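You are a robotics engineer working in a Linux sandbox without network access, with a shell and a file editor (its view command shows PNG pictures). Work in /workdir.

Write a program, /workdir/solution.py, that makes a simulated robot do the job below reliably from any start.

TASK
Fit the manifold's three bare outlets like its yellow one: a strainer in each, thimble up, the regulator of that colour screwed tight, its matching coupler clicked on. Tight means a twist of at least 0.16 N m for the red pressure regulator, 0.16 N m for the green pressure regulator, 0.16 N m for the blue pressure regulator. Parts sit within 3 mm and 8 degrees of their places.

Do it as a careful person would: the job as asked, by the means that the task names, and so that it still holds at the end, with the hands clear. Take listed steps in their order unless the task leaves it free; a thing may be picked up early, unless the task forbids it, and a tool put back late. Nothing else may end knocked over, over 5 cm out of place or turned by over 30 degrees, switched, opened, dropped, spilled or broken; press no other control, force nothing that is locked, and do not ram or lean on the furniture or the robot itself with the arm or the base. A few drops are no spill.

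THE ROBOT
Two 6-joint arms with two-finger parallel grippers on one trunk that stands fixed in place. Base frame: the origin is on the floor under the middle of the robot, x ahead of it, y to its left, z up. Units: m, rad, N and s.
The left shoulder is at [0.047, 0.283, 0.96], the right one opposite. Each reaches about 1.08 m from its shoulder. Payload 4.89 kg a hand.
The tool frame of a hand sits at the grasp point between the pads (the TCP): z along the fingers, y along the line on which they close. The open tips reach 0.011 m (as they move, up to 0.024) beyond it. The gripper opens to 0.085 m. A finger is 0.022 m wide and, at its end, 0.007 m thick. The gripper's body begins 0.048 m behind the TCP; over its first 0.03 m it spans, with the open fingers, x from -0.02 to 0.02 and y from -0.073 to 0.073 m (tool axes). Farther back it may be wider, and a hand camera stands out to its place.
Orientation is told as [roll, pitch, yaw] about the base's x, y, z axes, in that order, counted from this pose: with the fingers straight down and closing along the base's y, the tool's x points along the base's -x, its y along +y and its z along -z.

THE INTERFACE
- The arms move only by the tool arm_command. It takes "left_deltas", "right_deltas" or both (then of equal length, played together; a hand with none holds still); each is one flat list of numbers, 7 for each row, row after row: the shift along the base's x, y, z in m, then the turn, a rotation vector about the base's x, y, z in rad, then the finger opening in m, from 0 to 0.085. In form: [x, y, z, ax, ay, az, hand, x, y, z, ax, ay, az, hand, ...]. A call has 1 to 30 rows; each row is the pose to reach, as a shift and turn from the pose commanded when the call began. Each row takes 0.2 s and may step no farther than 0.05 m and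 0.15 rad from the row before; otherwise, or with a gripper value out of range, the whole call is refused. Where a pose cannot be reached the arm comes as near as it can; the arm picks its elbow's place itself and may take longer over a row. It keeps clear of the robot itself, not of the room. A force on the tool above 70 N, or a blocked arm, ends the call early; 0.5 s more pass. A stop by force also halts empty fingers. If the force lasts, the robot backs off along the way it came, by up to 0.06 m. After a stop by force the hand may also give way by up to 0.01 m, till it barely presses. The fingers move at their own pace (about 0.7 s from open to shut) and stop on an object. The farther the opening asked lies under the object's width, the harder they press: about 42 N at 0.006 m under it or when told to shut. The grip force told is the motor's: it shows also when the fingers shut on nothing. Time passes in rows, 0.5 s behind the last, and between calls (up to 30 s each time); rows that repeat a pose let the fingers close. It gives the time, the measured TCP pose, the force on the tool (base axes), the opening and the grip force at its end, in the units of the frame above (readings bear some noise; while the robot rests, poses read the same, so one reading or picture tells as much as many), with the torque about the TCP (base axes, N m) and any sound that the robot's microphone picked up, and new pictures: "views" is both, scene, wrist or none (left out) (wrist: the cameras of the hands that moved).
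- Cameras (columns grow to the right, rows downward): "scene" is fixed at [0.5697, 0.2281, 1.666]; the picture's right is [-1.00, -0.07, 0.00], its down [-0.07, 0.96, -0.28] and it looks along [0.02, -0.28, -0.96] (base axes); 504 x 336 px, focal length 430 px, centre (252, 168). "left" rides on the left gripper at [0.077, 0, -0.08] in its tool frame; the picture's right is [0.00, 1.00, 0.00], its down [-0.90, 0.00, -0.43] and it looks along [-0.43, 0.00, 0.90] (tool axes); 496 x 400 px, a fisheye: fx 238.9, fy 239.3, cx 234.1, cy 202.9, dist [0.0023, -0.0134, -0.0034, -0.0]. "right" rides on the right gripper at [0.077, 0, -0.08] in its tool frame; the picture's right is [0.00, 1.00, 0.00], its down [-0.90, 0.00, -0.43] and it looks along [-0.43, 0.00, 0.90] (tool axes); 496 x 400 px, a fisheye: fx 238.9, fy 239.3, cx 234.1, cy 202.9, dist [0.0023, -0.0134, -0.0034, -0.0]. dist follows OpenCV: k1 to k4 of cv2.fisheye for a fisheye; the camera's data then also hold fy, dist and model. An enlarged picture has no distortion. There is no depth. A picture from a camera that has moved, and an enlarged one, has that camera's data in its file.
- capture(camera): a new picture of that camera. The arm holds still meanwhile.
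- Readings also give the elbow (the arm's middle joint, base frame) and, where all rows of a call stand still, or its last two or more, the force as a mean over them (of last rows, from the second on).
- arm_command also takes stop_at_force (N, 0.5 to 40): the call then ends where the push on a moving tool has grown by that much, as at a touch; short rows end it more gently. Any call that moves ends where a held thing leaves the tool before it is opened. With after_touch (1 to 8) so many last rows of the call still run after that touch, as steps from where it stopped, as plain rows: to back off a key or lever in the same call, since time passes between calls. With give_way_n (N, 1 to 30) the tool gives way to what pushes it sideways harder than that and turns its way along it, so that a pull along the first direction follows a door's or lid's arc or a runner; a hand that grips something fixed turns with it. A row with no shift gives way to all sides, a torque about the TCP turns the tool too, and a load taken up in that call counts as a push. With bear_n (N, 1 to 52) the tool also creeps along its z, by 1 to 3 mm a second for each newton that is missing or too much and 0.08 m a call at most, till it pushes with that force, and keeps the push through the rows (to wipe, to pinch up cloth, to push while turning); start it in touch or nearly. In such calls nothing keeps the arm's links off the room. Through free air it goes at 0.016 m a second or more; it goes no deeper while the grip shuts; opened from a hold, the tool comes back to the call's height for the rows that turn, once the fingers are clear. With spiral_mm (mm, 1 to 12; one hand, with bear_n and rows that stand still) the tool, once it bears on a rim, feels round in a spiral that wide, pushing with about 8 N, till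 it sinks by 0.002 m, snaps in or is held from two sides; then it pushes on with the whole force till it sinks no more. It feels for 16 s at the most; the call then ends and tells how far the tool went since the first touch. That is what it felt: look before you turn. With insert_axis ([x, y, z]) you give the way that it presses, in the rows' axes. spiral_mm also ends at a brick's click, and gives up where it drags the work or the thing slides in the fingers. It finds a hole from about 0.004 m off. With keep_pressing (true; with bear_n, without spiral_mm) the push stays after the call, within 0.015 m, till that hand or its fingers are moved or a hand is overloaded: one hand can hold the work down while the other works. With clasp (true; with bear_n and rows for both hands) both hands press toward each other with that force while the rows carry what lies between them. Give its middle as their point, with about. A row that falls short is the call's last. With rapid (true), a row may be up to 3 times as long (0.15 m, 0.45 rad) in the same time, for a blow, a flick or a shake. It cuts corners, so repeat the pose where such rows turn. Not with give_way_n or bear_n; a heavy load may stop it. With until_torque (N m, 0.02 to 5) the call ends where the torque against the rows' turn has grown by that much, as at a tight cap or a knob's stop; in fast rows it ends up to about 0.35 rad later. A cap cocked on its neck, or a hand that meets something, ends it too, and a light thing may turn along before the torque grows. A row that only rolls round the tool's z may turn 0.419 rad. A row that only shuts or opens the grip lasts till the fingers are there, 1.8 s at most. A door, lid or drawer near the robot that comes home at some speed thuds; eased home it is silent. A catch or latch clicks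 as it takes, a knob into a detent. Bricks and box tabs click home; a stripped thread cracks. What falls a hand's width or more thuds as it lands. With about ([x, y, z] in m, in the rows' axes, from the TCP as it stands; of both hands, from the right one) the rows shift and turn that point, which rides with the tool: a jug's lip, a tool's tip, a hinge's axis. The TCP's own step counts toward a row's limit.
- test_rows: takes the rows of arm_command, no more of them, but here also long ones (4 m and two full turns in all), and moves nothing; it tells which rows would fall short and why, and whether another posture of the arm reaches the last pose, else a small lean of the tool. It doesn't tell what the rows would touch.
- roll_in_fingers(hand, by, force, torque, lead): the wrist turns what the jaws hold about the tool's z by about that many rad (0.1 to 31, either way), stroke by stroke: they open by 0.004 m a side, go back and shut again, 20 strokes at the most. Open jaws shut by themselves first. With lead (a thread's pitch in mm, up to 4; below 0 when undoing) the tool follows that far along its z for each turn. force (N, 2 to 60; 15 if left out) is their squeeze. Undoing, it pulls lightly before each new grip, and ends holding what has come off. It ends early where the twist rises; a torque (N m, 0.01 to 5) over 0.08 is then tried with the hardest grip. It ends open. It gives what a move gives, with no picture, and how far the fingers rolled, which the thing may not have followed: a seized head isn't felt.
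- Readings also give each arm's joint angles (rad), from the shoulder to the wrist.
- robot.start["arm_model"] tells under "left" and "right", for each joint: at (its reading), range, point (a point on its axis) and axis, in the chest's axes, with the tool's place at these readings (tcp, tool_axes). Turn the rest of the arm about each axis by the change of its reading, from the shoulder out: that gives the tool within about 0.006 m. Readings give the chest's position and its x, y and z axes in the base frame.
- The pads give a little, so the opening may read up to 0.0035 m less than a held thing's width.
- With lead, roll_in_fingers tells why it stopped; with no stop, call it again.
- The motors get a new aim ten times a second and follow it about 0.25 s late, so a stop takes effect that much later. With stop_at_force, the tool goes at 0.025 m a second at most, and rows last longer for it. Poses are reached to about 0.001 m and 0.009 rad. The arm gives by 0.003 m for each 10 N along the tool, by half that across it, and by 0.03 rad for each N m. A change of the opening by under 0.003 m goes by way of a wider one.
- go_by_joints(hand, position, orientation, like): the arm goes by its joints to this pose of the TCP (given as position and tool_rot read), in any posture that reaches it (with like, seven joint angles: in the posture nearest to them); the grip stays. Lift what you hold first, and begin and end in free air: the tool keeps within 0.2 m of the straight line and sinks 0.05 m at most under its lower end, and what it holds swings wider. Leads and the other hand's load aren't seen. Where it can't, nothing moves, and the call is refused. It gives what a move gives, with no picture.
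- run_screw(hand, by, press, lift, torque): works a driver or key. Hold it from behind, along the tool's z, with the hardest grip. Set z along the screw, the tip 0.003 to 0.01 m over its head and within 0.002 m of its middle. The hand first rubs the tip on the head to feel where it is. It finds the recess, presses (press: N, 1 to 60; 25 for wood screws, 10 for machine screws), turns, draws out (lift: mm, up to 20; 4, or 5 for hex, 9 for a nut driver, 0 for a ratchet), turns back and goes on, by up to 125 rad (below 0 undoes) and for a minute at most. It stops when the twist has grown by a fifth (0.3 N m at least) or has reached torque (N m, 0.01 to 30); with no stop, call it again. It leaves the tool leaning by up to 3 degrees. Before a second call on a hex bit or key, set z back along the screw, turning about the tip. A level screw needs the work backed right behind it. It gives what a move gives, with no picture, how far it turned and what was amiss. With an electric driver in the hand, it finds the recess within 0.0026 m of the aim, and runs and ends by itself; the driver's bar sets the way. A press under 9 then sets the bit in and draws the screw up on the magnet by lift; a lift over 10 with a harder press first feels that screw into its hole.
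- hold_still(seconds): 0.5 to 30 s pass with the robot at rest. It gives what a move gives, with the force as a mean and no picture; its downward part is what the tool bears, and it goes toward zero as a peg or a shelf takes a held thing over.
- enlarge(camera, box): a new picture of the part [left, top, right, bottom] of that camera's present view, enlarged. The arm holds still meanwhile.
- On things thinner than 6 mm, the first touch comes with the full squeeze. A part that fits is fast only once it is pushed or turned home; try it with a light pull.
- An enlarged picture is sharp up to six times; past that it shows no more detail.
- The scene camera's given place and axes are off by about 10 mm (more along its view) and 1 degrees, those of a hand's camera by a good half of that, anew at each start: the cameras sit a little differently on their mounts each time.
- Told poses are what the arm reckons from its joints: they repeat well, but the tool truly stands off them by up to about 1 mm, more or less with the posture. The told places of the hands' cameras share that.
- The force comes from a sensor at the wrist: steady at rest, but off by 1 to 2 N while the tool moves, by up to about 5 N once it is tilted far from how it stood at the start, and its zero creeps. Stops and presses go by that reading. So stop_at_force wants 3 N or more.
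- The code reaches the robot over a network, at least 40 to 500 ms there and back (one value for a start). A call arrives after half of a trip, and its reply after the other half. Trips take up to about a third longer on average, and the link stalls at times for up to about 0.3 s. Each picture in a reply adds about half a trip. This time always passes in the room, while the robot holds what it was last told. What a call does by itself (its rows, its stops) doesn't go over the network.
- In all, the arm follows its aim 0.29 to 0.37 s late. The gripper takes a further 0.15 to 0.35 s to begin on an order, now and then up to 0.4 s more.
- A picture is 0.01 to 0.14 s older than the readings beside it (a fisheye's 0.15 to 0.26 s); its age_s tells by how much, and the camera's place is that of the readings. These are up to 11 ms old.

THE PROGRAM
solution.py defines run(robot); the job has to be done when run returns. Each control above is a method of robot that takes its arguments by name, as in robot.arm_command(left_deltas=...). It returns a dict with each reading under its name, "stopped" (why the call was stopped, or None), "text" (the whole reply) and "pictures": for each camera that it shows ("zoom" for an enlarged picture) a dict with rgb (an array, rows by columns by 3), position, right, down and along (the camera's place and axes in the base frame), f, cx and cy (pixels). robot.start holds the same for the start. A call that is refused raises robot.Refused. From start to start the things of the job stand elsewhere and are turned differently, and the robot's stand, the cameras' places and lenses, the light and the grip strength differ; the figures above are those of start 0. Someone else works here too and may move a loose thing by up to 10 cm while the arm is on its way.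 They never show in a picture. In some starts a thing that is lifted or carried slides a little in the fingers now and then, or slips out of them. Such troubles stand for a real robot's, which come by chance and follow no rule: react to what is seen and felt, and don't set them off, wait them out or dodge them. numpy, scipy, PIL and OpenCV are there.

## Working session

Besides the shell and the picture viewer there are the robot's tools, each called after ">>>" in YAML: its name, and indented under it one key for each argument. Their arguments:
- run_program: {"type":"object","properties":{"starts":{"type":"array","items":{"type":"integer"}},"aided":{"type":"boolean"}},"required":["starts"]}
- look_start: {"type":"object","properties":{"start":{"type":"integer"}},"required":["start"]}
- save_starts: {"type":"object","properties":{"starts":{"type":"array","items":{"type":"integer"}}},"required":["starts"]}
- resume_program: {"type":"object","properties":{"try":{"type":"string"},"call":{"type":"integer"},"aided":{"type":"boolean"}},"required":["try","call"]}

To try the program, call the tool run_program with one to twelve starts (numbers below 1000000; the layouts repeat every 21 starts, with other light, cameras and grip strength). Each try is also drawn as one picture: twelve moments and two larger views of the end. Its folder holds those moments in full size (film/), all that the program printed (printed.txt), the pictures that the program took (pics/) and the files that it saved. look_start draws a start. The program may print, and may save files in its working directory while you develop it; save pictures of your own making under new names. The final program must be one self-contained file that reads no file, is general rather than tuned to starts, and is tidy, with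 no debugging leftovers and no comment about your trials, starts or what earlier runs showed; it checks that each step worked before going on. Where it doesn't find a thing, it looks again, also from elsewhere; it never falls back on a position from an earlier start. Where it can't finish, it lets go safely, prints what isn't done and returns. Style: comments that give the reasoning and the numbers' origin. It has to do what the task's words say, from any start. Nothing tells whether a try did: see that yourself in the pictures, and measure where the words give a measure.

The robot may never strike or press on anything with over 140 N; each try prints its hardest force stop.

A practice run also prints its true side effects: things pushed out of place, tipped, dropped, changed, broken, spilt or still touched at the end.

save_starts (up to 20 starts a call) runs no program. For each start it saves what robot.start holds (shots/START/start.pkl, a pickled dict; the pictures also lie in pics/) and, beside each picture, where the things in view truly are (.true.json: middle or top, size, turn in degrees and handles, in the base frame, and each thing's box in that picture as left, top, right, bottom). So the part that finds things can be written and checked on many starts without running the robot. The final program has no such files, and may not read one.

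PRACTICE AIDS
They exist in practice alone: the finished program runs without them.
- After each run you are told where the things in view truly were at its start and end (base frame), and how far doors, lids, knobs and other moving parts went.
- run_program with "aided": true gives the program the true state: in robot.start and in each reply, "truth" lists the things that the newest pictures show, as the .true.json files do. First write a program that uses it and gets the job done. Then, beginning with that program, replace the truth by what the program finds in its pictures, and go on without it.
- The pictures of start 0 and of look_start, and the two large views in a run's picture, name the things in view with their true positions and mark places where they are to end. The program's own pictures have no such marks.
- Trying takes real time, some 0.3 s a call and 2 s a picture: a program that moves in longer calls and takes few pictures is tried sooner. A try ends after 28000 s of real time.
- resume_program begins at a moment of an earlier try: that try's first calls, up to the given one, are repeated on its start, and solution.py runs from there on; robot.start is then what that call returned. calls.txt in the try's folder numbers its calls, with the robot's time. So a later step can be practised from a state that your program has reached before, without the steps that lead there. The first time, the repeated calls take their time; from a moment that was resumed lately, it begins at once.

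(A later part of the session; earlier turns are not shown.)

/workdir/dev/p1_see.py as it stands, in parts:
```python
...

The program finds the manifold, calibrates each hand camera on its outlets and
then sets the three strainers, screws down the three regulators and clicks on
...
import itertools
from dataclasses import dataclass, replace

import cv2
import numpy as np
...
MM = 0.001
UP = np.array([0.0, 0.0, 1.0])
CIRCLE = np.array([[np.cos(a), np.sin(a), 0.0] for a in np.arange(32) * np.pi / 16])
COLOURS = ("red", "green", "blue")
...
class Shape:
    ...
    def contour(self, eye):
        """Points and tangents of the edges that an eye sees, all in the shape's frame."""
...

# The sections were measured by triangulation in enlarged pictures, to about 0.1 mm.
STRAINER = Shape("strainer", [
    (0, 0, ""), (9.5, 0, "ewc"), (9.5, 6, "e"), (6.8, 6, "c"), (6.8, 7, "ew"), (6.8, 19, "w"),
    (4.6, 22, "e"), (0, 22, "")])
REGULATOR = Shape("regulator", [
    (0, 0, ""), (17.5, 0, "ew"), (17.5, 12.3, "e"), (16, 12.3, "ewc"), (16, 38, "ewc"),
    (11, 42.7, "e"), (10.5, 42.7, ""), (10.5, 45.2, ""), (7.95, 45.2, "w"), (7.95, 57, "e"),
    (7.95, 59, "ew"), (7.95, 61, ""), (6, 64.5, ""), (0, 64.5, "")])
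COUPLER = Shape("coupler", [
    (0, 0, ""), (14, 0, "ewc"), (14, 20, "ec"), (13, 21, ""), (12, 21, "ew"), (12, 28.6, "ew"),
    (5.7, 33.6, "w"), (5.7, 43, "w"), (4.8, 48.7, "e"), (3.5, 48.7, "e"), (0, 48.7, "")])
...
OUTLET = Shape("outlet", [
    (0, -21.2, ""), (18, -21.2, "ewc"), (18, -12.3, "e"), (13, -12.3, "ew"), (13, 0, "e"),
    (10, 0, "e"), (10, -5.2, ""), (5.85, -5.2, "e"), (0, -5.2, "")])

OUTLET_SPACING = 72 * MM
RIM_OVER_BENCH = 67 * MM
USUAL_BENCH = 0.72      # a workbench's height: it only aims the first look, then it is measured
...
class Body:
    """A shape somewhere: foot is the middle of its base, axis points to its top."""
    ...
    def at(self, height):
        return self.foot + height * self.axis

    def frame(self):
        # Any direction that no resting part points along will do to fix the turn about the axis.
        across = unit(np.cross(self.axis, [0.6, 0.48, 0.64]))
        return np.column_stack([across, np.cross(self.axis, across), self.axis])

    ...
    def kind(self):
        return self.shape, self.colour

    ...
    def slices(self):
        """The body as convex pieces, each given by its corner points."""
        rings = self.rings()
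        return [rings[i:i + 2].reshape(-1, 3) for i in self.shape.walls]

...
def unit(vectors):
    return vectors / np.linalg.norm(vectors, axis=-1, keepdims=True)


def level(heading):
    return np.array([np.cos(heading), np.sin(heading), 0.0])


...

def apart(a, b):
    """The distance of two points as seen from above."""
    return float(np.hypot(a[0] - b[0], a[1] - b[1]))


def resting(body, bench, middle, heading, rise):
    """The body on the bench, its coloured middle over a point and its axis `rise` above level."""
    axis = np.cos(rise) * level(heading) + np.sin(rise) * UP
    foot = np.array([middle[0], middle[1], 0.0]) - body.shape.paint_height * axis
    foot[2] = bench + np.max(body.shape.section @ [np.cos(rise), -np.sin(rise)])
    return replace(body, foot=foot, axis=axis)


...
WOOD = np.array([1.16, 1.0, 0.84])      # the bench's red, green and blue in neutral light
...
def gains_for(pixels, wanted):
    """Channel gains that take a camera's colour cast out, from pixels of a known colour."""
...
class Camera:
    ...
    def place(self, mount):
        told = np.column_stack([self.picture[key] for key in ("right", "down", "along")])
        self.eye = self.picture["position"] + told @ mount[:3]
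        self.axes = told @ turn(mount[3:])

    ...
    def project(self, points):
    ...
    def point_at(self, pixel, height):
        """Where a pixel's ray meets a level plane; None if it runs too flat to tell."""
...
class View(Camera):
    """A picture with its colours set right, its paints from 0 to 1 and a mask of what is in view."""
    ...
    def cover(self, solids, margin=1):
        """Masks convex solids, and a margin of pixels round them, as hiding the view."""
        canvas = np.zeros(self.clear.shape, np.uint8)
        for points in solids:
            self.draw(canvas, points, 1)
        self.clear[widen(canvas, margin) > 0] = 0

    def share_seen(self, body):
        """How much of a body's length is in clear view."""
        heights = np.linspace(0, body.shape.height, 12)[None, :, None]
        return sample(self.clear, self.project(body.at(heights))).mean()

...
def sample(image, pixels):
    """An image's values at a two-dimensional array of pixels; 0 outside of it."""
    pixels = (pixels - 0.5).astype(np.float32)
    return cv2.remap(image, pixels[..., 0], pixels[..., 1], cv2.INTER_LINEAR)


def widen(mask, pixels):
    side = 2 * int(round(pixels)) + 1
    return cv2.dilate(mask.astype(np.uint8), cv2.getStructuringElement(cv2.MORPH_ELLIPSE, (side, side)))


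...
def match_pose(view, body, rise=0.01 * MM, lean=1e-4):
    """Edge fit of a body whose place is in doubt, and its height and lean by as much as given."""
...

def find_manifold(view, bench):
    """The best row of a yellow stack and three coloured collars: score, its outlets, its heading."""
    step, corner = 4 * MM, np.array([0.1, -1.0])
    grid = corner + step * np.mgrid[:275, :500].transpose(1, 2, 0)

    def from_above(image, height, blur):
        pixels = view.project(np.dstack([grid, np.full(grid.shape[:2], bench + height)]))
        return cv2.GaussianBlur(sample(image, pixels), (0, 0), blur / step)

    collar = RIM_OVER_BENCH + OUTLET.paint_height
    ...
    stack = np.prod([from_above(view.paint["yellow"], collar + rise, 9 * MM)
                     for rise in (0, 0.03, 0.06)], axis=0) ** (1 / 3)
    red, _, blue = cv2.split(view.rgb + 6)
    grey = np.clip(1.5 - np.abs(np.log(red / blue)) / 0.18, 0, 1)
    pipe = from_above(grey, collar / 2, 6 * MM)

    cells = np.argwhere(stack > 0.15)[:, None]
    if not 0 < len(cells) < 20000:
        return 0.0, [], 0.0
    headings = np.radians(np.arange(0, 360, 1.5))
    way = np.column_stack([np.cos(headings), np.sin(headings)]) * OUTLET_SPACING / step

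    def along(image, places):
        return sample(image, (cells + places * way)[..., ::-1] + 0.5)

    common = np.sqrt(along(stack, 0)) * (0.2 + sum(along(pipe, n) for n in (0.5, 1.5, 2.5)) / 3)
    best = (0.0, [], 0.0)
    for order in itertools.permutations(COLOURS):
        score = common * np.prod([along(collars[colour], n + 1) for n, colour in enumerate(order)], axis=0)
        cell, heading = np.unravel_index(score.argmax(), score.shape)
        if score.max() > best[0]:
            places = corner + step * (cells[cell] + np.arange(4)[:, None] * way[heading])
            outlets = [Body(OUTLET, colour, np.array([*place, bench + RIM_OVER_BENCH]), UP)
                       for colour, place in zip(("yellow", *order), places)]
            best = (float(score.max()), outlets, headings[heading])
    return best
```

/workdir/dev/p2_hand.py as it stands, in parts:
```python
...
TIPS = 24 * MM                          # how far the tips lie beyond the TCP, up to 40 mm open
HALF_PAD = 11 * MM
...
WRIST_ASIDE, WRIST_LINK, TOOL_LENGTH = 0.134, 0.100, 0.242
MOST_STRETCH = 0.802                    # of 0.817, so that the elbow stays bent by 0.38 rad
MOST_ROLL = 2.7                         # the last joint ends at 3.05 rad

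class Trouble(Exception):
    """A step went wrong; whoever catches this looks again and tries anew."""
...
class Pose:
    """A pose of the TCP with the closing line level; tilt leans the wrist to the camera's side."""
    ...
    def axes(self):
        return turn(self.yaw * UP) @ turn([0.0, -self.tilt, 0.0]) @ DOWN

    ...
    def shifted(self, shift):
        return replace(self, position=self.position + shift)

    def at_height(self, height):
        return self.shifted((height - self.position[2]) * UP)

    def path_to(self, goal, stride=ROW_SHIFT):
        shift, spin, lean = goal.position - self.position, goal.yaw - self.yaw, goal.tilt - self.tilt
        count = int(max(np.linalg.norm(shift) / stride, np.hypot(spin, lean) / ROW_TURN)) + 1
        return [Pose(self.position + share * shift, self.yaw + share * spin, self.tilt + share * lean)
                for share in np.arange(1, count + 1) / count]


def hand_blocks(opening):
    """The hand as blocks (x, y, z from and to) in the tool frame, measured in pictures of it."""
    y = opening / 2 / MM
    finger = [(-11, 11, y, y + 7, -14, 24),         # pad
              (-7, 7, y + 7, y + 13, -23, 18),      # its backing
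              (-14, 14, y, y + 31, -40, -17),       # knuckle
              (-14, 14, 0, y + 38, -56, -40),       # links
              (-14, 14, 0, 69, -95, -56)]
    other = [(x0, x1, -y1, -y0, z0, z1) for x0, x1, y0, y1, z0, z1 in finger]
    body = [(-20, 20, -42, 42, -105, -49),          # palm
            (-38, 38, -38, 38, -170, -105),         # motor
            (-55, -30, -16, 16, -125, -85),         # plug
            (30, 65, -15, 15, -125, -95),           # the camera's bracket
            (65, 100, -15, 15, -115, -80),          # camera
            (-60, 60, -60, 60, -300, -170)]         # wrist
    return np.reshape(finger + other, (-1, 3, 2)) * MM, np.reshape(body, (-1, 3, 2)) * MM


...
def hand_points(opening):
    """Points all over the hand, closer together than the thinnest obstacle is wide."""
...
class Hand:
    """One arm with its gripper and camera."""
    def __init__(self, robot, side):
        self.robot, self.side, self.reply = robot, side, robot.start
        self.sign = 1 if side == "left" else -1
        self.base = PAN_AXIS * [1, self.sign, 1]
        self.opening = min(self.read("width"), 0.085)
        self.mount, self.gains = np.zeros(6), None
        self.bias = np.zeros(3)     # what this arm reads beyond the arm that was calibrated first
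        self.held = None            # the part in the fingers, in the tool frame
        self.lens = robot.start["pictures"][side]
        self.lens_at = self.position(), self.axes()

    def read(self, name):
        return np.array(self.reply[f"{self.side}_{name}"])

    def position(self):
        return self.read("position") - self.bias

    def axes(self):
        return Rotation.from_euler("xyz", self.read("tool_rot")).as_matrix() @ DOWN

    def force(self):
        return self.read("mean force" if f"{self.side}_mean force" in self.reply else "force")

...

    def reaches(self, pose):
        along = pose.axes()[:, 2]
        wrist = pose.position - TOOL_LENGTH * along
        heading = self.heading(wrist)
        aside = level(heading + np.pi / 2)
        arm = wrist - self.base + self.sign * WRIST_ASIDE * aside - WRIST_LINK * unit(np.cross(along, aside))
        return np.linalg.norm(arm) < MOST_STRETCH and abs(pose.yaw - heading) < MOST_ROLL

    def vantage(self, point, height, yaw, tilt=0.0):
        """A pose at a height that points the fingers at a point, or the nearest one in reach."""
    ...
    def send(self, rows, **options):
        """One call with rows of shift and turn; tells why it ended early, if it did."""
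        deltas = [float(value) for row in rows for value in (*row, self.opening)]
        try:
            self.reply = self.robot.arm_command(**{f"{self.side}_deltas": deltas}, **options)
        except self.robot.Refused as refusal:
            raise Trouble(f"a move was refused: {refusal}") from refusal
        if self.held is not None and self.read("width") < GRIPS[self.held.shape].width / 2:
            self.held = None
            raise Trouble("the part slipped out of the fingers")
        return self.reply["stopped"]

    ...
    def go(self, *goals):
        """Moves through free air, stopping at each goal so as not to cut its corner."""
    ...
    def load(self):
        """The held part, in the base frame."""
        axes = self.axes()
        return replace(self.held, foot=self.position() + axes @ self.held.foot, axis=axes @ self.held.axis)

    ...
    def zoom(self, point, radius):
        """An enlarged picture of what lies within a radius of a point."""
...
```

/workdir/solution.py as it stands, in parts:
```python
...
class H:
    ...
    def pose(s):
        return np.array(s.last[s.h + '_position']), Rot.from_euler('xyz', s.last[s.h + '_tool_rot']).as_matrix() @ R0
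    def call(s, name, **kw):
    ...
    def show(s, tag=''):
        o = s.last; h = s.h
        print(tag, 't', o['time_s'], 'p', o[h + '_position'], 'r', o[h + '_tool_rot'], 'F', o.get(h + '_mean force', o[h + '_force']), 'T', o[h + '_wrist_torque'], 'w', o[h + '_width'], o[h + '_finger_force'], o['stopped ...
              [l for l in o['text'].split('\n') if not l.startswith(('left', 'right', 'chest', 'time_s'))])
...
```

```bash
cd /workdir/dev; python3 - <<'E'
s=open('p1_see.py').read()
s=s.replace('''from dataclasses import dataclass, replace
''','''from dataclasses import dataclass, replace
from functools import lru_cache
''')
s=s.replace('''def apart(a, b):''','''def wrapped(angle):
    return (angle + np.pi) % (2 * np.pi) - np.pi


def apart(a, b):''')
s=s.replace('''def find_manifold(''','''def match(view, body, span, **doubts):
    """Finds a body by its colour, then by its edges; the score is the product of both fits."""
    guess = match_colour(view, body, span)
    if guess.score < 0.3:
        return replace(body, score=0.0)
    found = match_pose(view, guess, **doubts)
    return replace(found, score=found.score * guess.score)


def find_manifold(''')
s=s.replace('''OUTLET_SPACING = 72 * MM''','''
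@dataclass(frozen=True)
class Handling:
    """How a part is gripped and where it goes; entry and home are its foot's heights over the rim."""
    width: float        # of the wall that the pads hold
    grip: float         # height of the pads' lowest corner over the foot
    opening: float      # that passes over the part with room to spare
    entry: float        # where it first comes down over something
    inside: float       # a foot lower than this has found the way in
    home: float


HANDLING = {STRAINER: Handling(*np.array([13.6, 9, 25, 0, -2.5, -5.1]) * MM),
            REGULATOR: Handling(*np.array([32, 18, 41, 17, -2.5, -10.2]) * MM),
            COUPLER: Handling(*np.array([28, 5, 38, 54.3, 50, 34.5]) * MM)}
THREAD_START, THREAD_TURN = -5.2 * MM, 6 * np.pi    # a regulator rests here, three turns from home
OUTLET_SPACING = 72 * MM''')
open('p1_see.py','w').write(s)
s=open('p2_hand.py').read()
s=s.replace('GRIPS[','HANDLING[')
s=s.replace('''MOST_STRETCH = 0.802                    # of 0.817, so that the elbow stays bent by 0.38 rad
''','''WORK_STRETCH, FULL_STRETCH = 0.80, 0.812    # of 0.817: the elbow stays bent by 0.4 or 0.2 rad
''')
s=s.replace('def reaches(self, pose):','def reaches(self, pose, stretch=WORK_STRETCH):').replace('< MOST_STRETCH','< stretch')
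s=s.replace('''def hand_blocks(opening):''','''def grip_pose(part, yaw, tilt):
    """The pose that holds an upright part; a tilt dips one corner of the pads, so they stay higher."""
    pose = Pose(part.at(HANDLING[part.shape].grip + HALF_PAD * abs(np.sin(tilt))), yaw, tilt)
    return pose.shifted(-TIPS * pose.axes()[:, 2])


def hand_blocks(opening):''')
open('p2_hand.py','w').write(s)
E
cat > p3_bench.py <<'E'


# ---------------------------------------------------------------- the bench

STACK_HEIGHT = 0.150        # of a finished outlet over the bench; nothing near it is taller
BOX_HEIGHT = 0.11           # of the batteries with their terminals


class Bench:
    """What is known to stand on the bench: the manifold, the parts and the dark boxes behind."""

    def __init__(self, outlets):
        self.outlets = {outlet.colour: outlet for outlet in outlets}
        self.middle = np.mean([outlet.foot for outlet in outlets], axis=0)
        self.height = self.middle[2] - RIM_OVER_BENCH
        self.along = unit(outlets[-1].foot - outlets[0].foot)
        side = np.cross(UP, self.along)
        self.behind = side * np.sign(side @ self.middle)
        self.facing = np.arctan2(self.behind[1], self.behind[0])
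        self.fitted = {colour: [] for colour in COLOURS}
        self.fitted["yellow"] = [self.seat(shape, "yellow") for shape in (REGULATOR, COUPLER)]
        self.loose = []
        self.cells = self.spot(*np.mgrid[-0.45:0.45:0.006, 0.04:0.22:0.006])
        self.seen_dark, self.seen_through = np.zeros((2, *self.cells.shape[:2]), bool)

    def spot(self, along, behind):
        """Points of the bench top, counted from the manifold's middle."""
        return (self.middle - RIM_OVER_BENCH * UP + np.multiply.outer(along, self.along)
                + np.multiply.outer(behind, self.behind))

    def seat(self, shape, colour):
        """A part as it will sit on an outlet."""
        foot = self.outlets[colour].foot + HANDLING[shape].home * UP
        return Body(shape, "red" if shape is STRAINER else colour, foot, UP)

    def stack(self, colour):
        return [self.outlets[colour], *self.fitted[colour]]

    def posts(self, along, behind, radius, top):
        spots = self.spot(*np.broadcast_arrays(along, behind)).reshape(-1, 3)
        return np.column_stack(np.broadcast_arrays(*spots[:, :2].T, radius, self.height + top))

    def note_boxes(self, view):
        """Carves the boxes out of a picture: where light wood shows through, nothing stands."""
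        red, green, blue = cv2.split(view.rgb + 6)
        dark = (green < 0.55 * np.percentile(green, 70)) & (red < 1.2 * blue)
        # Closing the mask by 5 pixels fills the white lettering.
        dark = 1 - widen(1 - widen(dark, 5), 5).astype(np.float32)
        for height in (0.0, 0.04, 0.08):
            pixels = view.project(self.cells + height * UP)
            self.seen_dark |= sample(dark * view.clear, pixels) > 0.5
            self.seen_through |= sample((1 - dark) * view.clear, pixels) > 0.5

    def columns(self, without=()):
        """Everything on the bench as upright columns (x, y, radius, top)."""
        pipe = self.posts(np.arange(-0.138, 0.135, 0.008), 0.0, 20 * MM, 42 * MM)
        bolts = self.posts([[-0.072], [0.072]], [-0.027, 0.027], 7 * MM, 9 * MM)
        # A box is at least five cells wide; plank gaps and black nuts are not.
        dark = (self.seen_dark & ~self.seen_through).astype(np.uint8)
        cells = self.cells[cv2.morphologyEx(dark, cv2.MORPH_OPEN, np.ones((5, 5))) > 0]
        boxes = np.column_stack([cells[:, :2], np.tile([5 * MM, self.height + BOX_HEIGHT], (len(cells), 1))])
        bodies = sum((self.stack(colour) for colour in self.outlets), self.loose)
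        return np.vstack([pipe, bolts, boxes, *(body.columns() for body in bodies if body not in without)])

    def mask(self, view, without=(), above=0.0):
        """Covers in a view what is known to be there, except for what lies under a height."""
        columns = self.columns(without)
        view.cover(np.vstack([[x, y, z] + radius * CIRCLE[::2] for z in (self.height, top)])
                   for x, y, radius, top in columns[columns[:, 3] > above])


# A pose costs more with each of these margins that the hand does not keep.
MARGINS = np.array([1.5, 3, 5, 8, 12, 20]) * MM
CROWDING_COSTS = (0.0, 0.1, 0.5, 1.2, 3.0, 7.0, np.inf)


class Room:
    """Maps of how high things stand on the bench, grown by each of the margins."""
    CELL, CELLS = 1.5 * MM, 1000

    def __init__(self, bench, without=()):
        self.corner = bench.middle[:2] - self.CELL * self.CELLS / 2
        self.maps = np.full((len(MARGINS), self.CELLS, self.CELLS), bench.height, np.float32)
        # A clear jug does not show, so the far side of the bench counts as built up.
        far_side = bench.posts(np.arange(-0.6, 0.6, 0.03), 0.245, 0.1, STACK_HEIGHT)
        columns = np.vstack([bench.columns(without), far_side])
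        for x, y, radius, top in columns[np.argsort(columns[:, 3])]:
            centre = np.round(([x, y] - self.corner) / self.CELL * 16).astype(int)
            for margin, heights in zip(MARGINS, self.maps):
                cv2.circle(heights, centre, int((radius + margin) / self.CELL * 16), top + margin, -1, shift=4)

    def overlaps(self, points):
        """For each margin, how far the points would have to rise to keep it."""
        x, y = np.clip((points[:, :2] - self.corner) / self.CELL + 0.5, 0, self.CELLS - 1).astype(int).T
        return (self.maps[:, y, x] - points[:, 2]).max(axis=1)

    def cost(self, pose, opening):
        """How tight a pose is; things stand on the bench, so the way down to it is no tighter."""
        return CROWDING_COSTS[np.count_nonzero(self.overlaps(pose.place(hand_points(opening))) > 0)]
E
cat > p4_job.py <<'E'


# ------------------------------------------------------------------ the job

CLEAR_HEIGHT = 0.215        # of the TCP over the bench: a held regulator clears the stacks by 20 mm
HOVER = 0.10                # the same for the tips to clear any loose part by 12 mm
TILTS = (0.0, 0.1, 0.2, 0.3, 0.4, -0.1, -0.2, -0.3)     # steeper, the pads hold too little of a strainer
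TIGHT, TWIST = 0.16, 0.32   # N m: what is asked, and what is aimed at to allow for the sensor's error
GOOD_MATCH = 0.3


@dataclass
class Plan:
    cost: float
    hand: Hand
    tilt: float
    pick_yaw: float
    place_yaw: float


class Job:
    """The steps of the job, with what they have found out so far."""

    def __init__(self, robot):
        self.robot = robot
        self.hands = [Hand(robot, side) for side in ("left", "right")]
        self.calibrated, self.working, self.bench = [], None, None
        self.done = {colour: [] for colour in COLOURS}

    # Getting about

    def park(self, hand):
        self.travel(hand, Pose(np.array([0.45, hand.sign * 0.45, 1.1]), 0.0))

    def use(self, hand):
        """Makes way for a hand."""
        if hand is not self.working:
            self.park(*(other for other in self.hands if other is not hand))
            self.working = hand

    def travel(self, hand, goal):
        """Goes up, across and down, no higher than it takes to clear everything by the widest margin."""
        start = hand.pose()
        if self.bench is None:
            hand.go(goal)
            return
        room, points, floor = Room(self.bench), hand.points(), self.bench.height
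        height = floor + HOVER
        for pose in start.at_height(floor).path_to(goal.at_height(floor), 0.01):
            placed = pose.place(points)
            # A loose part may have been moved into the way unseen.
            over_parts = floor + REGULATOR.height + 10 * MM - placed[:, 2].min()
            height = max(height, floor + max(room.overlaps(placed)[-1], over_parts))
        corners = [pose.at_height(height) for pose in (start, goal) if pose.position[2] < height - MM]
        hand.go(*corners, goal)

    def nearest_hand(self, point, hands):
        return min(hands, key=lambda hand: apart(hand.base, point))

    # Finding the manifold

    def first_views(self):
        """Pictures that may show the manifold: those at hand, then more and more from elsewhere."""
        for picture in self.robot.start["pictures"].values():
            yield View(picture)
        between = np.mean([hand.position() for hand in self.hands], axis=0)
        for ahead, aside in ((0.2, 0.0), (0.2, 0.25), (0.2, -0.25), (0.0, 0.5), (0.0, -0.5)):
            point = between + [ahead, aside, 0.0]
            hand = self.nearest_hand(point, self.hands)
            self.use(hand)
            hand.go(hand.vantage(point, between[2], 0.0))
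            yield hand.picture()

    def locate(self):
        """Finds the manifold and makes sure of it from above; chance rows of colour score under 0.1."""
        for view in self.first_views():
            score, outlets = find_manifold(view, USUAL_BENCH)
            if score > 0.1:
                rough = Bench(outlets)
                hand = self.nearest_hand(rough.middle, self.hands)
                self.use(hand)
                hand.go(hand.vantage(rough.middle, USUAL_BENCH + 0.28, rough.facing))
                score, outlets = find_manifold(hand.picture(), USUAL_BENCH)
                if score > 0.2:
                    self.bench = Bench(outlets)
                    return
        raise Trouble("the manifold is nowhere to be seen")

    def calibrate(self, hand):
        """Finds how a hand's camera sits, and where the manifold is, from six views of the outlets.

        Turning about the vertical tells where the tool's axis lies in the picture,
        the outlets' spacing tells their distance, and tilting tells their height.
        """
        bench, views, sightings = self.bench, [], {}
        colours = list(bench.outlets)
        heading = np.arctan2(bench.along[1], bench.along[0])
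        # The mount's offset and turn, the manifold's middle and heading, and how sure each is.
        guess = np.r_[np.zeros(6), bench.middle, heading]
        doubts = np.r_[[6 * MM] * 3, [0.01] * 3, [30 * MM] * 3, 0.1]

        def outlet(x, n):
            return Body(OUTLET, colours[n], x[6:9] + (n - 1.5) * OUTLET_SPACING * level(x[9]), UP)

        def sight(view, x, span):
            view.place(x[:6])
            for n in (1, 2, 3):
                seen = match(view, outlet(x, n), span, rise=5 * MM)
                if seen.score > GOOD_MATCH:
                    sightings[view, n] = view.project(seen.foot), view.scale(seen.foot)

        def misses(x):
            for view in views:
                view.place(x[:6])
            return np.ravel([(view.project(outlet(x, n).foot) - pixel) / scale / MM
                             for (view, n), (pixel, scale) in sightings.items()])

        def solve(x):
            # The arm's own errors leave misses of about 0.4 mm.
            return least_squares(lambda x: np.r_[misses(x), 0.4 * (x - guess) / doubts], x,
                                 loss="soft_l1", f_scale=0.5, x_scale=doubts).x

        self.use(hand)
        hand.opening, x, target = 0.085, guess, outlet(guess, 2).foot
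        for yaw, tilt in ((0, 0), (1.3, 0), (1.3, 0.5), (0, 0.6), (-1.3, 0.5), (-1.3, 0)):
            self.travel(hand, hand.vantage(target, bench.height + CLEAR_HEIGHT, bench.facing + yaw, tilt))
            if not views:
                view = hand.picture()
                wood = view.project(bench.spot(*np.mgrid[-0.15:0.15:0.005, -0.14:-0.03:0.005]))
                hand.gains = gains_for(sample(view.picture["rgb"], wood), WOOD)
            views.append(hand.zoom(target, 0.11))
            sight(views[-1], x, 22 * MM)
            x = solve(x)
        sightings.clear()
        for view in views:
            sight(view, x, 4 * MM)
        x = solve(x)
        if len(sightings) < 9 or np.median(np.abs(misses(x))) > 0.8:
            raise Trouble(f"the {hand.side} camera could not be calibrated")
        hand.mount = x[:6]
        if self.calibrated:
            hand.bias = x[6:9] - bench.middle
        else:
            self.bench = Bench([outlet(x, n) for n in range(4)])
        self.calibrated.append(hand)

    # Finding the parts

    def close_look(self, hand, body, span, without=(), **doubts):
        """Matches a body, whose place is known to within `span`, in an enlarged picture."""
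        shape = body.shape
        heights = shape.section[:, 1]
        view = hand.zoom(body.at((heights.min() + heights.max()) / 2), shape.radius + np.ptp(heights) / 3 + span)
        self.bench.mask(view, [body, *without], above=body.at(heights.min())[2])
        if hand.held is not None:
            view.cover(hand.load().slices(), margin=3)
        return match(view, body, span, **doubts)

    def examine(self, hand, wide, colour, point):
        """The part, if any, that makes a patch of colour."""
        shapes = (REGULATOR, COUPLER, STRAINER) if colour == "red" else (REGULATOR, COUPLER)
        guesses = [resting(Body(shape, colour, point, UP), self.bench.height, point, 0.0, np.pi / 2)
                   for shape in shapes]
        guesses = [match_colour(wide, guess, 20 * MM) for guess in guesses]
        if max(guess.score for guess in guesses) < 0.45:
            return None
        view = hand.zoom(point + 0.01 * UP, 0.05)
        self.bench.mask(view)
        best = max((match(view, guess, 6 * MM) for guess in guesses), key=lambda part: part.score)
        return best if best.score > GOOD_MATCH else None

    def look(self, hand):
        """Brings the list of loose parts up to date with what a hand sees from where it is."""
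        bench, view = self.bench, hand.picture()
        bench.note_boxes(view)
        clear = view.clear.copy()

        def steep(point):
            return point is not None and apart(point, view.eye) < 1.2 * (view.eye[2] - point[2])

        for part in [part for part in bench.loose if steep(part.foot)]:
            bench.mask(view, [part])
            if view.share_seen(part) > 0.9 and match_colour(view, part, 4 * MM).score < 0.4:
                bench.loose.remove(part)
            view.clear = clear.copy()

        bench.mask(view)
        patches = []
        for colour in COLOURS:
            paint = view.paint[colour] * view.clear
            count, labels, _, centres = cv2.connectedComponentsWithStats(widen(paint > 0.35, 2))
            for n in range(1, count):
                point = view.point_at(centres[n] + 0.5, bench.height + 12 * MM)
                if steep(point):
                    area = paint[labels == n].sum() / (view.scale(point) * MM) ** 2
                    patches.append((area, colour, point, labels == n))
        # Large patches go first: a regulator's red ring is then not taken for a strainer.
        for area, colour, point, patch in sorted(patches, key=lambda patch: -patch[0]):
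            if 20 < area < 3000 and view.clear[patch].mean() > 0.3:
                part = self.examine(hand, view, colour, point)
                if part is not None:
                    # There is one of each kind but for the strainers, and no two stand in one place.
                    bench.loose = [other for other in bench.loose if apart(other.foot, part.foot) > 15 * MM
                                   and (other.kind() != part.kind() or part.shape is STRAINER)] + [part]
                    view.cover(part.slices(), margin=2)

    def look_over(self, point, yaw=0.0, hands=None):
        hand = self.nearest_hand(point, hands or self.calibrated)
        self.use(hand)
        hand.opening = 0.085
        yaw = hand.heading(point) + yaw if yaw else self.bench.facing
        self.travel(hand, hand.vantage(point, self.bench.height + CLEAR_HEIGHT, yaw))
        self.look(hand)

    def survey(self):
        """Calibrates the hands that reach the manifold, and lets each look over its side of the bench."""
        middle = self.bench.middle
        hands = sorted(self.hands, key=lambda hand: apart(hand.base, middle))
        hands = hands[:1] + [hand for hand in hands[1:] if apart(hand.base, middle) < 1.05]
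        for hand in hands:
            self.calibrate(hand)
            for along in (-0.27, -0.09, 0.09, 0.27):
                point = self.bench.spot(along, -0.02)
                if self.nearest_hand(point, hands) is hand:
                    self.look_over(point)
E
cat > p5_run.py <<'E'


def run(robot):
    job = Job(robot)
    job.locate()
    job.survey()
E
cat > debug.py <<'E'


# ======================================================= practice-only logging
import pickle, time as _time
np.set_printoptions(suppress=True, precision=4, linewidth=200)
_N = {"pic": 0, "robot": None, "t": 0.0, "calls": 0}
_SHEET = []


def log(*a):
    print("[%6.1f #%d]" % (_N["t"], _N["calls"]), *a, flush=True)


def _fmt(b):
    return "%s %s %s ax%s s%.2f" % (b.colour, b.shape.name, np.round(b.foot * 1000, 1), np.round(b.axis, 2) if b.axis[2] < 0.9999 else "", b.score)


class _Spy:
    def __init__(s, robot):
        s.r = robot; s.start = robot.start; s.Refused = robot.Refused; s.truth = None

    def __getattr__(s, name):
        def call(**kw):
            o = getattr(s.r, name)(**kw)
            _N["calls"] += 1; _N["t"] = o.get("time_s", _N["t"])
            for p in o.get("pictures", {}).values():
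                p["n"] = _N["calls"]
            if o.get("truth"): s.truth = o["truth"]
            extra = [l for l in o["text"].split("\n") if l.startswith("heard")]
            opts = {k: v for k, v in kw.items() if not k.endswith("deltas")}
            if name == "arm_command" and (o["stopped"] or extra or opts):
                h = "left" if "left_deltas" in kw else "right"
                log("   ", opts, "->", o["stopped"], extra, o[h + "_position"], "F", o.get(h + "_mean force", o[h + "_force"]), "T", o[h + "_wrist_torque"], "w", o[h + "_width"],
                    [l for l in o["text"].split("\n") if not l.startswith(("left", "right", "chest", "time_s", "heard", "stopped"))])
            return o
        return call


def _tile(view, bodies, text, size=248):
    im = np.clip(view.rgb, 0, 255).astype(np.uint8)[:, :, ::-1].copy()
    im[view.clear == 0] = im[view.clear == 0] * 0.6 + np.array([60, 0, 60])
    for b in bodies:
        f = b.frame(); pts, _ = b.shape.contour((view.eye - b.foot) @ f)
        for u in view.project(b.foot + pts @ f.T):
            if abs(u).max() < 3000: cv2.circle(im, tuple(int(x) for x in u), 1, (0, 255, 255), -1)
    cv2.imwrite("v%04d_%d.jpg" % (view.picture.get("n", 0), _N["pic"]), cv2.putText(im, text, (3, 40), 0, 0.7, (255, 255, 255), 2)); _N["pic"] += 1


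_match, _match_colour = match, match_colour
_LAST = {}


def match_colour(view, body, span):
    r = _match_colour(view, body, span); _LAST["c"] = r.score
    return r


def match(view, body, span, **doubts):
    r = _match(view, body, span, **doubts)
    _LAST.setdefault("all", []).append((view, r, _LAST["c"], body))
    return r


def _wrap(cls, name, after=None, before=None):
    f = getattr(cls, name)

    def g(self, *a, **k):
        if before: before(self, *a, **k)
        try:
            r = f(self, *a, **k)
        except Trouble as e:
            log("TROUBLE in", name, e); raise
        if after: after(self, r, *a, **k)
        return r
    setattr(cls, name, g)


def _flush(tag):
    views = {}
    for v, r, c, b in _LAST.pop("all", []): views.setdefault(v, []).append((r, c, b))
    for v, L in views.items():
        if tag == "cal": L = L[-3:]
        log("  ", tag, "pic", v.picture.get("n"), " | ".join("%s c%.2f d%s" % (_fmt(r), c, np.round((r.foot - b.foot) * 1000, 1)) if tag != "cal" else "%s c%.2f s%.2f d%s" % (r.colour, c, r.score, np.round((r.foot - b.foot) * 1000, 1)) for r, c, b in L))
        best = max(L, key=lambda x: x[0].score)
        _tile(v, [x[0] for x in L] if tag == "cal" else [best[0]], "%s %.2f c%.2f" % (tag, best[0].score, best[1]))


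def _after_look(self, r, hand):
    log("look", hand.side, "; ".join("%s%s(%.0f,%.0f)" % (p.colour[0], p.shape.name[0], *p.foot[:2] * 1000) for p in self.bench.loose))


_find = find_manifold
def find_manifold(view, bench):
    r = _find(view, bench); log("manifold %.2f" % r[0], [(o.colour, o.foot) for o in r[1]][::3]); return r


_note = Bench.note_boxes
def _note_boxes(self, view):
    _note(self, view); _LAST["wide"] = view
Bench.note_boxes = _note_boxes


def _look_done(self, r, hand):
    _after_look(self, r, hand); _tile(_LAST["wide"], [], "wide")


_wrap(Job, "calibrate", lambda s, r, h: (_flush("cal"), log("calibrated", h.side, "mount", np.round(h.mount * 1000, 1), "bias", np.round(h.bias * 1000, 1), "middle", s.bench.middle, "gains", h.gains)))
_wrap(Job, "examine", lambda s, r, h, w, c, p: _flush("exam"))
_wrap(Job, "close_look", lambda s, r, *a, **k: _flush("close"))
_wrap(Job, "look", _look_done)
for _name in ("pick", "insert", "screw", "inspect", "put_down", "recover", "check_load", "stand_up", "search"):
    if hasattr(Job, _name):
        _wrap(Job, _name, lambda s, r, *a, _name=_name, **k: _flush(_name), lambda s, *a, _name=_name, **k: log("==", _name, [_fmt(x) if isinstance(x, Body) else getattr(x, "side", None) or (("%s cost %.1f tilt %.2f yaws %.2f %.2f" % (x.hand.side, x.cost, x.tilt, x.pick_yaw, x.place_yaw)) if isinstance(x, Plan) else getattr(x, "name", x)) for x in a]))

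_run, _init = run, Job.__init__
def _job_init(self, robot):
    _init(self, robot); _N["job"] = self
Job.__init__ = _job_init


def run(robot):
    t = _time.time()
    try:
        _run(_Spy(robot))
    finally:
        _flush("end")
        b = _N["job"].bench
        if b is not None:
            pickle.dump(dict(columns=b.columns(), dark=b.seen_dark, through=b.seen_through, middle=b.middle, along=b.along,
                             loose=[(p.colour, p.shape.name, p.foot, p.axis) for p in b.loose],
                             hands={h.side: (h.mount, h.bias, h.gains) for h in _N["job"].hands}), open("state.pkl", "wb"))
        log("end, real seconds", round(_time.time() - t), "cpu", round(_time.process_time()))
E
sed -i 's/        return 0.0, \[\], 0.0/        return 0.0, []/; s/    best = (0.0, \[\], 0.0)/    best = (0.0, [])/; s/best = (float(score.max()), outlets, headings\[heading\])/best = (float(score.max()), outlets)/; s/: score, its outlets, its heading\./: its score and its outlets./' p1_see.py
cat > build.sh <<'E'
#!/bin/bash
cd /workdir/dev
cat p1_see.py p2_hand.py p3_bench.py p4_job.py p5_run.py > core.py
if [ "$1" = final ]; then cp core.py ../solution.py; else cat core.py debug.py > ../solution.py; fi
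python3 -m pyflakes core.py 2>/dev/null; python3 -c "import runpy; runpy.run_path('../solution.py')" && wc -l core.py
E
chmod +x build.sh; ./build.sh
```

```text
1026 core.py
```

>>> run_program:
  starts: [0,2]

```text
start 0: the program ran to its end; ended at 74 s after 57 calls; force stops 0; side effects: none; picture: runs/017_start0/film.png
truly, at the start (base frame, m): thimble strainer middle [0.686, 0.245, 0.731], turned 5.0 degrees; thimble strainer middle [0.742, 0.016, 0.731], turned -27.0 degrees; thimble strainer middle [0.605, 0.152, 0.731], turned -29.0 degrees; red pressure regulator middle [0.617, -0.134, 0.752], turned -59.0 degrees; red hose coupler middle [0.691, 0.169, 0.744], turned 37.0 degrees; green pressure regulator middle [0.693, -0.045, 0.752], turned -22.0 degrees; green hose coupler middle [0.62, -0.207, 0.744], turned 42.0 degrees; blue pressure regulator middle [0.634, 0.02, 0.752], turned -19.0 degrees; blue hose coupler middle [0.706, 0.105, 0.744], turned -174.0 degrees
truly, at the end (base frame, m): thimble strainer middle [0.686, 0.245, 0.731], turned 5.0 degrees; thimble strainer middle [0.742, 0.016, 0.731], turned -27.0 degrees; thimble strainer middle [0.605, 0.152, 0.731], turned -29.0 degrees; red pressure regulator middle [0.617, -0.134, 0.752], turned -59.0 degrees; red hose coupler middle [0.691, 0.169, 0.744], turned 37.0 degrees; green pressure regulator middle [0.693, -0.045, 0.752], turned -22.0 degrees; green hose coupler middle [0.62, -0.207, 0.744], turned 42.0 degrees; blue pressure regulator middle [0.634, 0.02, 0.752], turned -19.0 degrees; blue hose coupler middle [0.706, 0.105, 0.744], turned -174.0 degrees; sealed battery No. 1 middle [0.93, 0.1, 0.77], turned -86.0 degrees; sealed battery No.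 2 middle [0.91, -0.08, 0.77], turned -93.0 degrees; tape measure middle [1.05, 0.1, 0.753], turned -60.0 degrees; sponge middle [1.06, -0.06, 0.736]; measuring jug middle [0.98, -0.23, 0.792], turned 70.0 degrees; red test lead middle [1.107, 0.259, 0.727]
 0.1]
[  64.0 #45]    cal pic 43 red c0.93 s0.78 d[-0.2  0.2  0.4] | green c0.92 s0.81 d[-0.3  0.3  0.4] | blue c0.90 s0.78 d[-0.1 -0.6 -0.5]
[  64.0 #45]    cal pic 45 red c0.91 s0.84 d[0.2 0.1 0.4] | green c0.91 s0.77 d[ 0.3 -0.2 -0.5] | blue c0.92 s0.79 d[0.2 0.  0.1]
[  64.0 #45] calibrated left mount [  3.7   0.6 -12.   -2.1   4.8   0.3] bias [ 0.7 -0.7 -1.2] middle [ 0.7748 -0.0091  0.7887] gains [1.0245 1.     0.9744]
[  68.2 #48]    exam pic 48 red regulator [840.9 514.3 721.7] ax s0.14 c0.42 d[-1.2 -7.8 -0. ] | red coupler [853.1 523.6 721.7] ax s0.16 c0.48 d[-2.8 -8.5  0. ] | red strainer [855.9 522.3 721.7] ax s0.18 c0.54 d[ 0.2 -7.5  0. ]
[  68.2 #49]    exam pic 49 red regulator [871.8 340.8 721.7] ax s0.15 c0.46 d[ 1. -1.  0.] | red coupler [870.  357.8 721.7] ax s0.20 c0.58 d[-0.8  1.8  0. ] | red strainer [869.3 364.1 721.7] ax s0.30 c0.72 d[0.4 1.6 0. ]
[  68.2 #50]    exam pic 50 red regulator [1038.4  306.6  721.7] ax s0.12 c0.52 d[ 8.2 -4.8  0. ] | red coupler [1050.8  315.9  721.7] ax s0.21 c0.56 d[ 8.  -2.4 -0. ] | red strainer [982.9 293.6 721.7] ax s0.18 c0.58 d[-6.4 -2.4  0. ]
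[  68.2 #51]    exam pic 51 red regulator [1007.9  261.1  721.7] ax s0.11 c0.38 d[-5.  -0.7 -0. ] | red coupler [1006.8  235.5  721.7] ax s0.08 c0.40 d[-9.4 -0.8 -0. ] | red strainer [997.5 225.2 721.7] ax s0.16 c0.57 d[-2.1 -0.7 -0. ]
[  68.2 #52]    exam pic 52 red regulator [993.7 226.  721.7] ax s0.11 c0.38 d[ 1.3  1.6 -0. ] | red coupler [1001.4  223.7  721.7] ax s0.11 c0.45 d[ 0.6 -0.5 -0. ] | red strainer [996.9 226.1 721.7] ax s0.20 c0.58 d[-4.   1.8 -0. ]
[  68.2 #53]    exam pic 53 red regulator [1037.6  303.5  721.7] ax s0.11 c0.52 d[7.2 6.  0. ] | red coupler [1054.4  303.1  721.7] ax s0.08 c0.50 d[ 8.4  6.2 -0. ] | red strainer [983.4 288.6 721.7] ax s0.20 c0.57 d[-9.3  3.  -0. ]
[  68.2 #54]    exam pic 54 red regulator [746.1  25.2 721.7] ax s0.13 c0.40 d[ 0.7 -1.6  0. ] | red coupler [746.   16.1 721.7] ax s0.20 c0.56 d[-0.6 -0.   0. ] | red strainer [741.1  17.7 721.7] ax s0.77 c0.90 d[-0.8  2.5  0. ]
[  68.2 #54] look left gr(693,-44); rr(617,-134); br(633,20); rc(689,171); gc(621,-208); bc(704,106); rs(869,364); rs(741,18)
[  73.7 #57]    exam pic 57 blue regulator [ 522.4 -199.2  721.7] ax s0.22 c0.67 d[-1.9 -2.7 -0. ] | blue coupler [ 515.4 -218.8  721.7] ax s0.13 c0.57 d[-0.4 -1.6  0. ]
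[  73.7 #57] look left gr(693,-44); rr(617,-134); br(633,20); rc(689,171); gc(621,-208); rs(869,364); rs(741,18)
[  73.7 #57] end, real seconds 69 cpu 8

start 2: the program ran to its end; ended at 90 s after 58 calls; force stops 0; side effects: none; picture: runs/017_start2/film.png
truly, at the start (base frame, m): thimble strainer middle [0.812, 0.297, 0.731], turned 22.0 degrees; thimble strainer middle [0.789, -0.098, 0.731], turned -26.0 degrees; thimble strainer middle [0.735, -0.144, 0.731], turned -125.0 degrees; red pressure regulator middle [0.746, 0.095, 0.752], turned 68.0 degrees; red hose coupler middle [0.769, -0.026, 0.744], turned 102.0 degrees; green pressure regulator middle [0.872, 0.198, 0.752], turned -118.0 degrees; green hose coupler middle [0.853, -0.184, 0.744], turned 86.0 degrees; blue pressure regulator middle [0.938, 0.174, 0.752], turned -81.0 degrees; blue hose coupler middle [0.886, -0.035, 0.744], turned 89.0 degrees
truly, at the end (base frame, m): thimble strainer middle [0.812, 0.297, 0.731], turned 22.0 degrees; thimble strainer middle [0.789, -0.098, 0.731], turned -26.0 degrees; thimble strainer middle [0.735, -0.144, 0.731], turned -125.0 degrees; red pressure regulator middle [0.746, 0.095, 0.752], turned 68.0 degrees; red hose coupler middle [0.769, -0.026, 0.744], turned 102.0 degrees; green pressure regulator middle [0.872, 0.198, 0.752], turned -118.0 degrees; green hose coupler middle [0.853, -0.184, 0.744], turned 86.0 degrees; blue pressure regulator middle [0.938, 0.174, 0.752], turned -81.0 degrees; blue hose coupler middle [0.886, -0.035, 0.744], turned 89.0 degrees; sealed battery No. 1 middle [1.08, 0.1, 0.77], turned -86.0 degrees; sealed battery No. 2 middle [1.06, -0.08, 0.77], turned -93.0 degrees; tape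 measure middle [1.2, 0.1, 0.753], turned -60.0 degrees; sponge middle [1.21, -0.06, 0.736]; measuring jug middle [1.13, -0.23, 0.792], turned 70.0 degrees
 0.4] | green c0.92 s0.87 d[0.1 0.3 0.5] | blue c0.91 s0.80 d[0.1 0.2 0.3]
[  76.2 #46]    cal pic 46 red c0.94 s0.80 d[ 0.   0.2 -0.1] | green c0.93 s0.79 d[ 0.   0.1 -0.2] | blue c0.93 s0.83 d[-0.3  0.7  0.6]
[  76.2 #46] calibrated left mount [ 4.5  6.5 -4.1  0.6 12.3  0.2] bias [ 0.3  0.  -0. ] middle [ 0.9248 -0.0099  0.7879] gains [0.9872 1.     1.022 ]
[  80.8 #49]    exam pic 49 red regulator [991.7 511.9 720.9] ax s0.09 c0.42 d[-0.3 -6.3 -0. ] | red coupler [1003.2  480.1  720.9] ax s0.12 c0.51 d[-0.5 -8.2 -0. ] | red strainer [1005.4  481.7  720.9] ax s0.13 c0.54 d[-0.4 -7.1 -0. ]
[  80.8 #50]    exam pic 50 red regulator [1023.2  340.4  720.9] ax s0.10 c0.47 d[ 1.4 -1.6  0. ] | red coupler [1020.6  353.6  720.9] ax s0.16 c0.59 d[-1.   0.8  0. ] | red strainer [1020.5  361.2  720.9] ax s0.33 c0.72 d[-1.1  1.9 -0. ]
[  80.8 #51]    exam pic 51 red regulator [1126.8  284.9  720.9] ax s0.06 c0.37 d[-1.3 -5.6 -0. ] | red coupler [1136.7  294.1  720.9] ax s0.10 c0.45 d[6.1 3.5 0. ] | red strainer [1134.   293.6  720.9] ax s0.18 c0.56 d[-1.5  6.4  0. ]
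[  80.8 #52]    exam pic 52 red regulator [1139.6  235.1  720.9] ax s0.06 c0.35 d[-5.8 -0.5 -0. ] | red coupler [1151.6  223.4  720.9] ax s0.10 c0.45 d[-2.3  0.4 -0. ] | red strainer [1147.7  225.1  720.9] ax s0.18 c0.57 d[-3.4 -3.4  0. ]
[  80.8 #52] look left gr(871,198); rr(746,95); br(938,174); gc(853,-184); bc(885,-35); rc(768,-26); rs(734,-144); rs(1020,361)
[  86.4 #55]    exam pic 55 blue regulator [ 656.  -187.8  720.9] ax s0.20 c0.68 d[-2.1 -2.1 -0. ] | blue coupler [ 651.3 -204.4  720.9] ax s0.12 c0.57 d[ 9.2 -6.3 -0. ]
[  86.4 #56]    exam pic 56 red regulator [1027.   337.6  720.9] ax s0.10 c0.45 d[6.1 4.6 0. ] | red coupler [1032.4  342.9  720.9] ax s0.14 c0.53 d[-5.1 -5.1 -0. ] | red strainer [1028.3  348.6  720.9] ax s0.23 c0.73 d[-6.8  1.5 -0. ]
[  86.4 #57]    exam pic 57 red regulator [782.8 -93.4 720.9] ax s0.05 c0.33 d[-0.4 -1.8 -0. ] | red coupler [ 790.1 -104.1  720.9] ax s0.11 c0.52 d[2.3 0.3 0. ] | red strainer [789.4 -98.5 720.9] ax s0.73 c0.91 d[-0.4  2.6  0. ]
[  86.4 #58]    exam pic 58 red regulator [804.5 289.7 720.9] ax s0.05 c0.30 d[ 1.4  2.2 -0. ] | red coupler [812.7 301.4 720.9] ax s0.10 c0.49 d[ 2.2 -1.2  0. ] | red strainer [812.  296.4 720.9] ax s0.78 c0.86 d[-0.7 -1.3  0. ]
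[  86.4 #58] look left gr(871,198); rr(746,95); br(938,174); gc(853,-184); bc(885,-35); rc(768,-26); rs(734,-144); rs(1020,361); rs(789,-99); rs(812,296)
[  86.4 #58] end, real seconds 80 cpu 8
```

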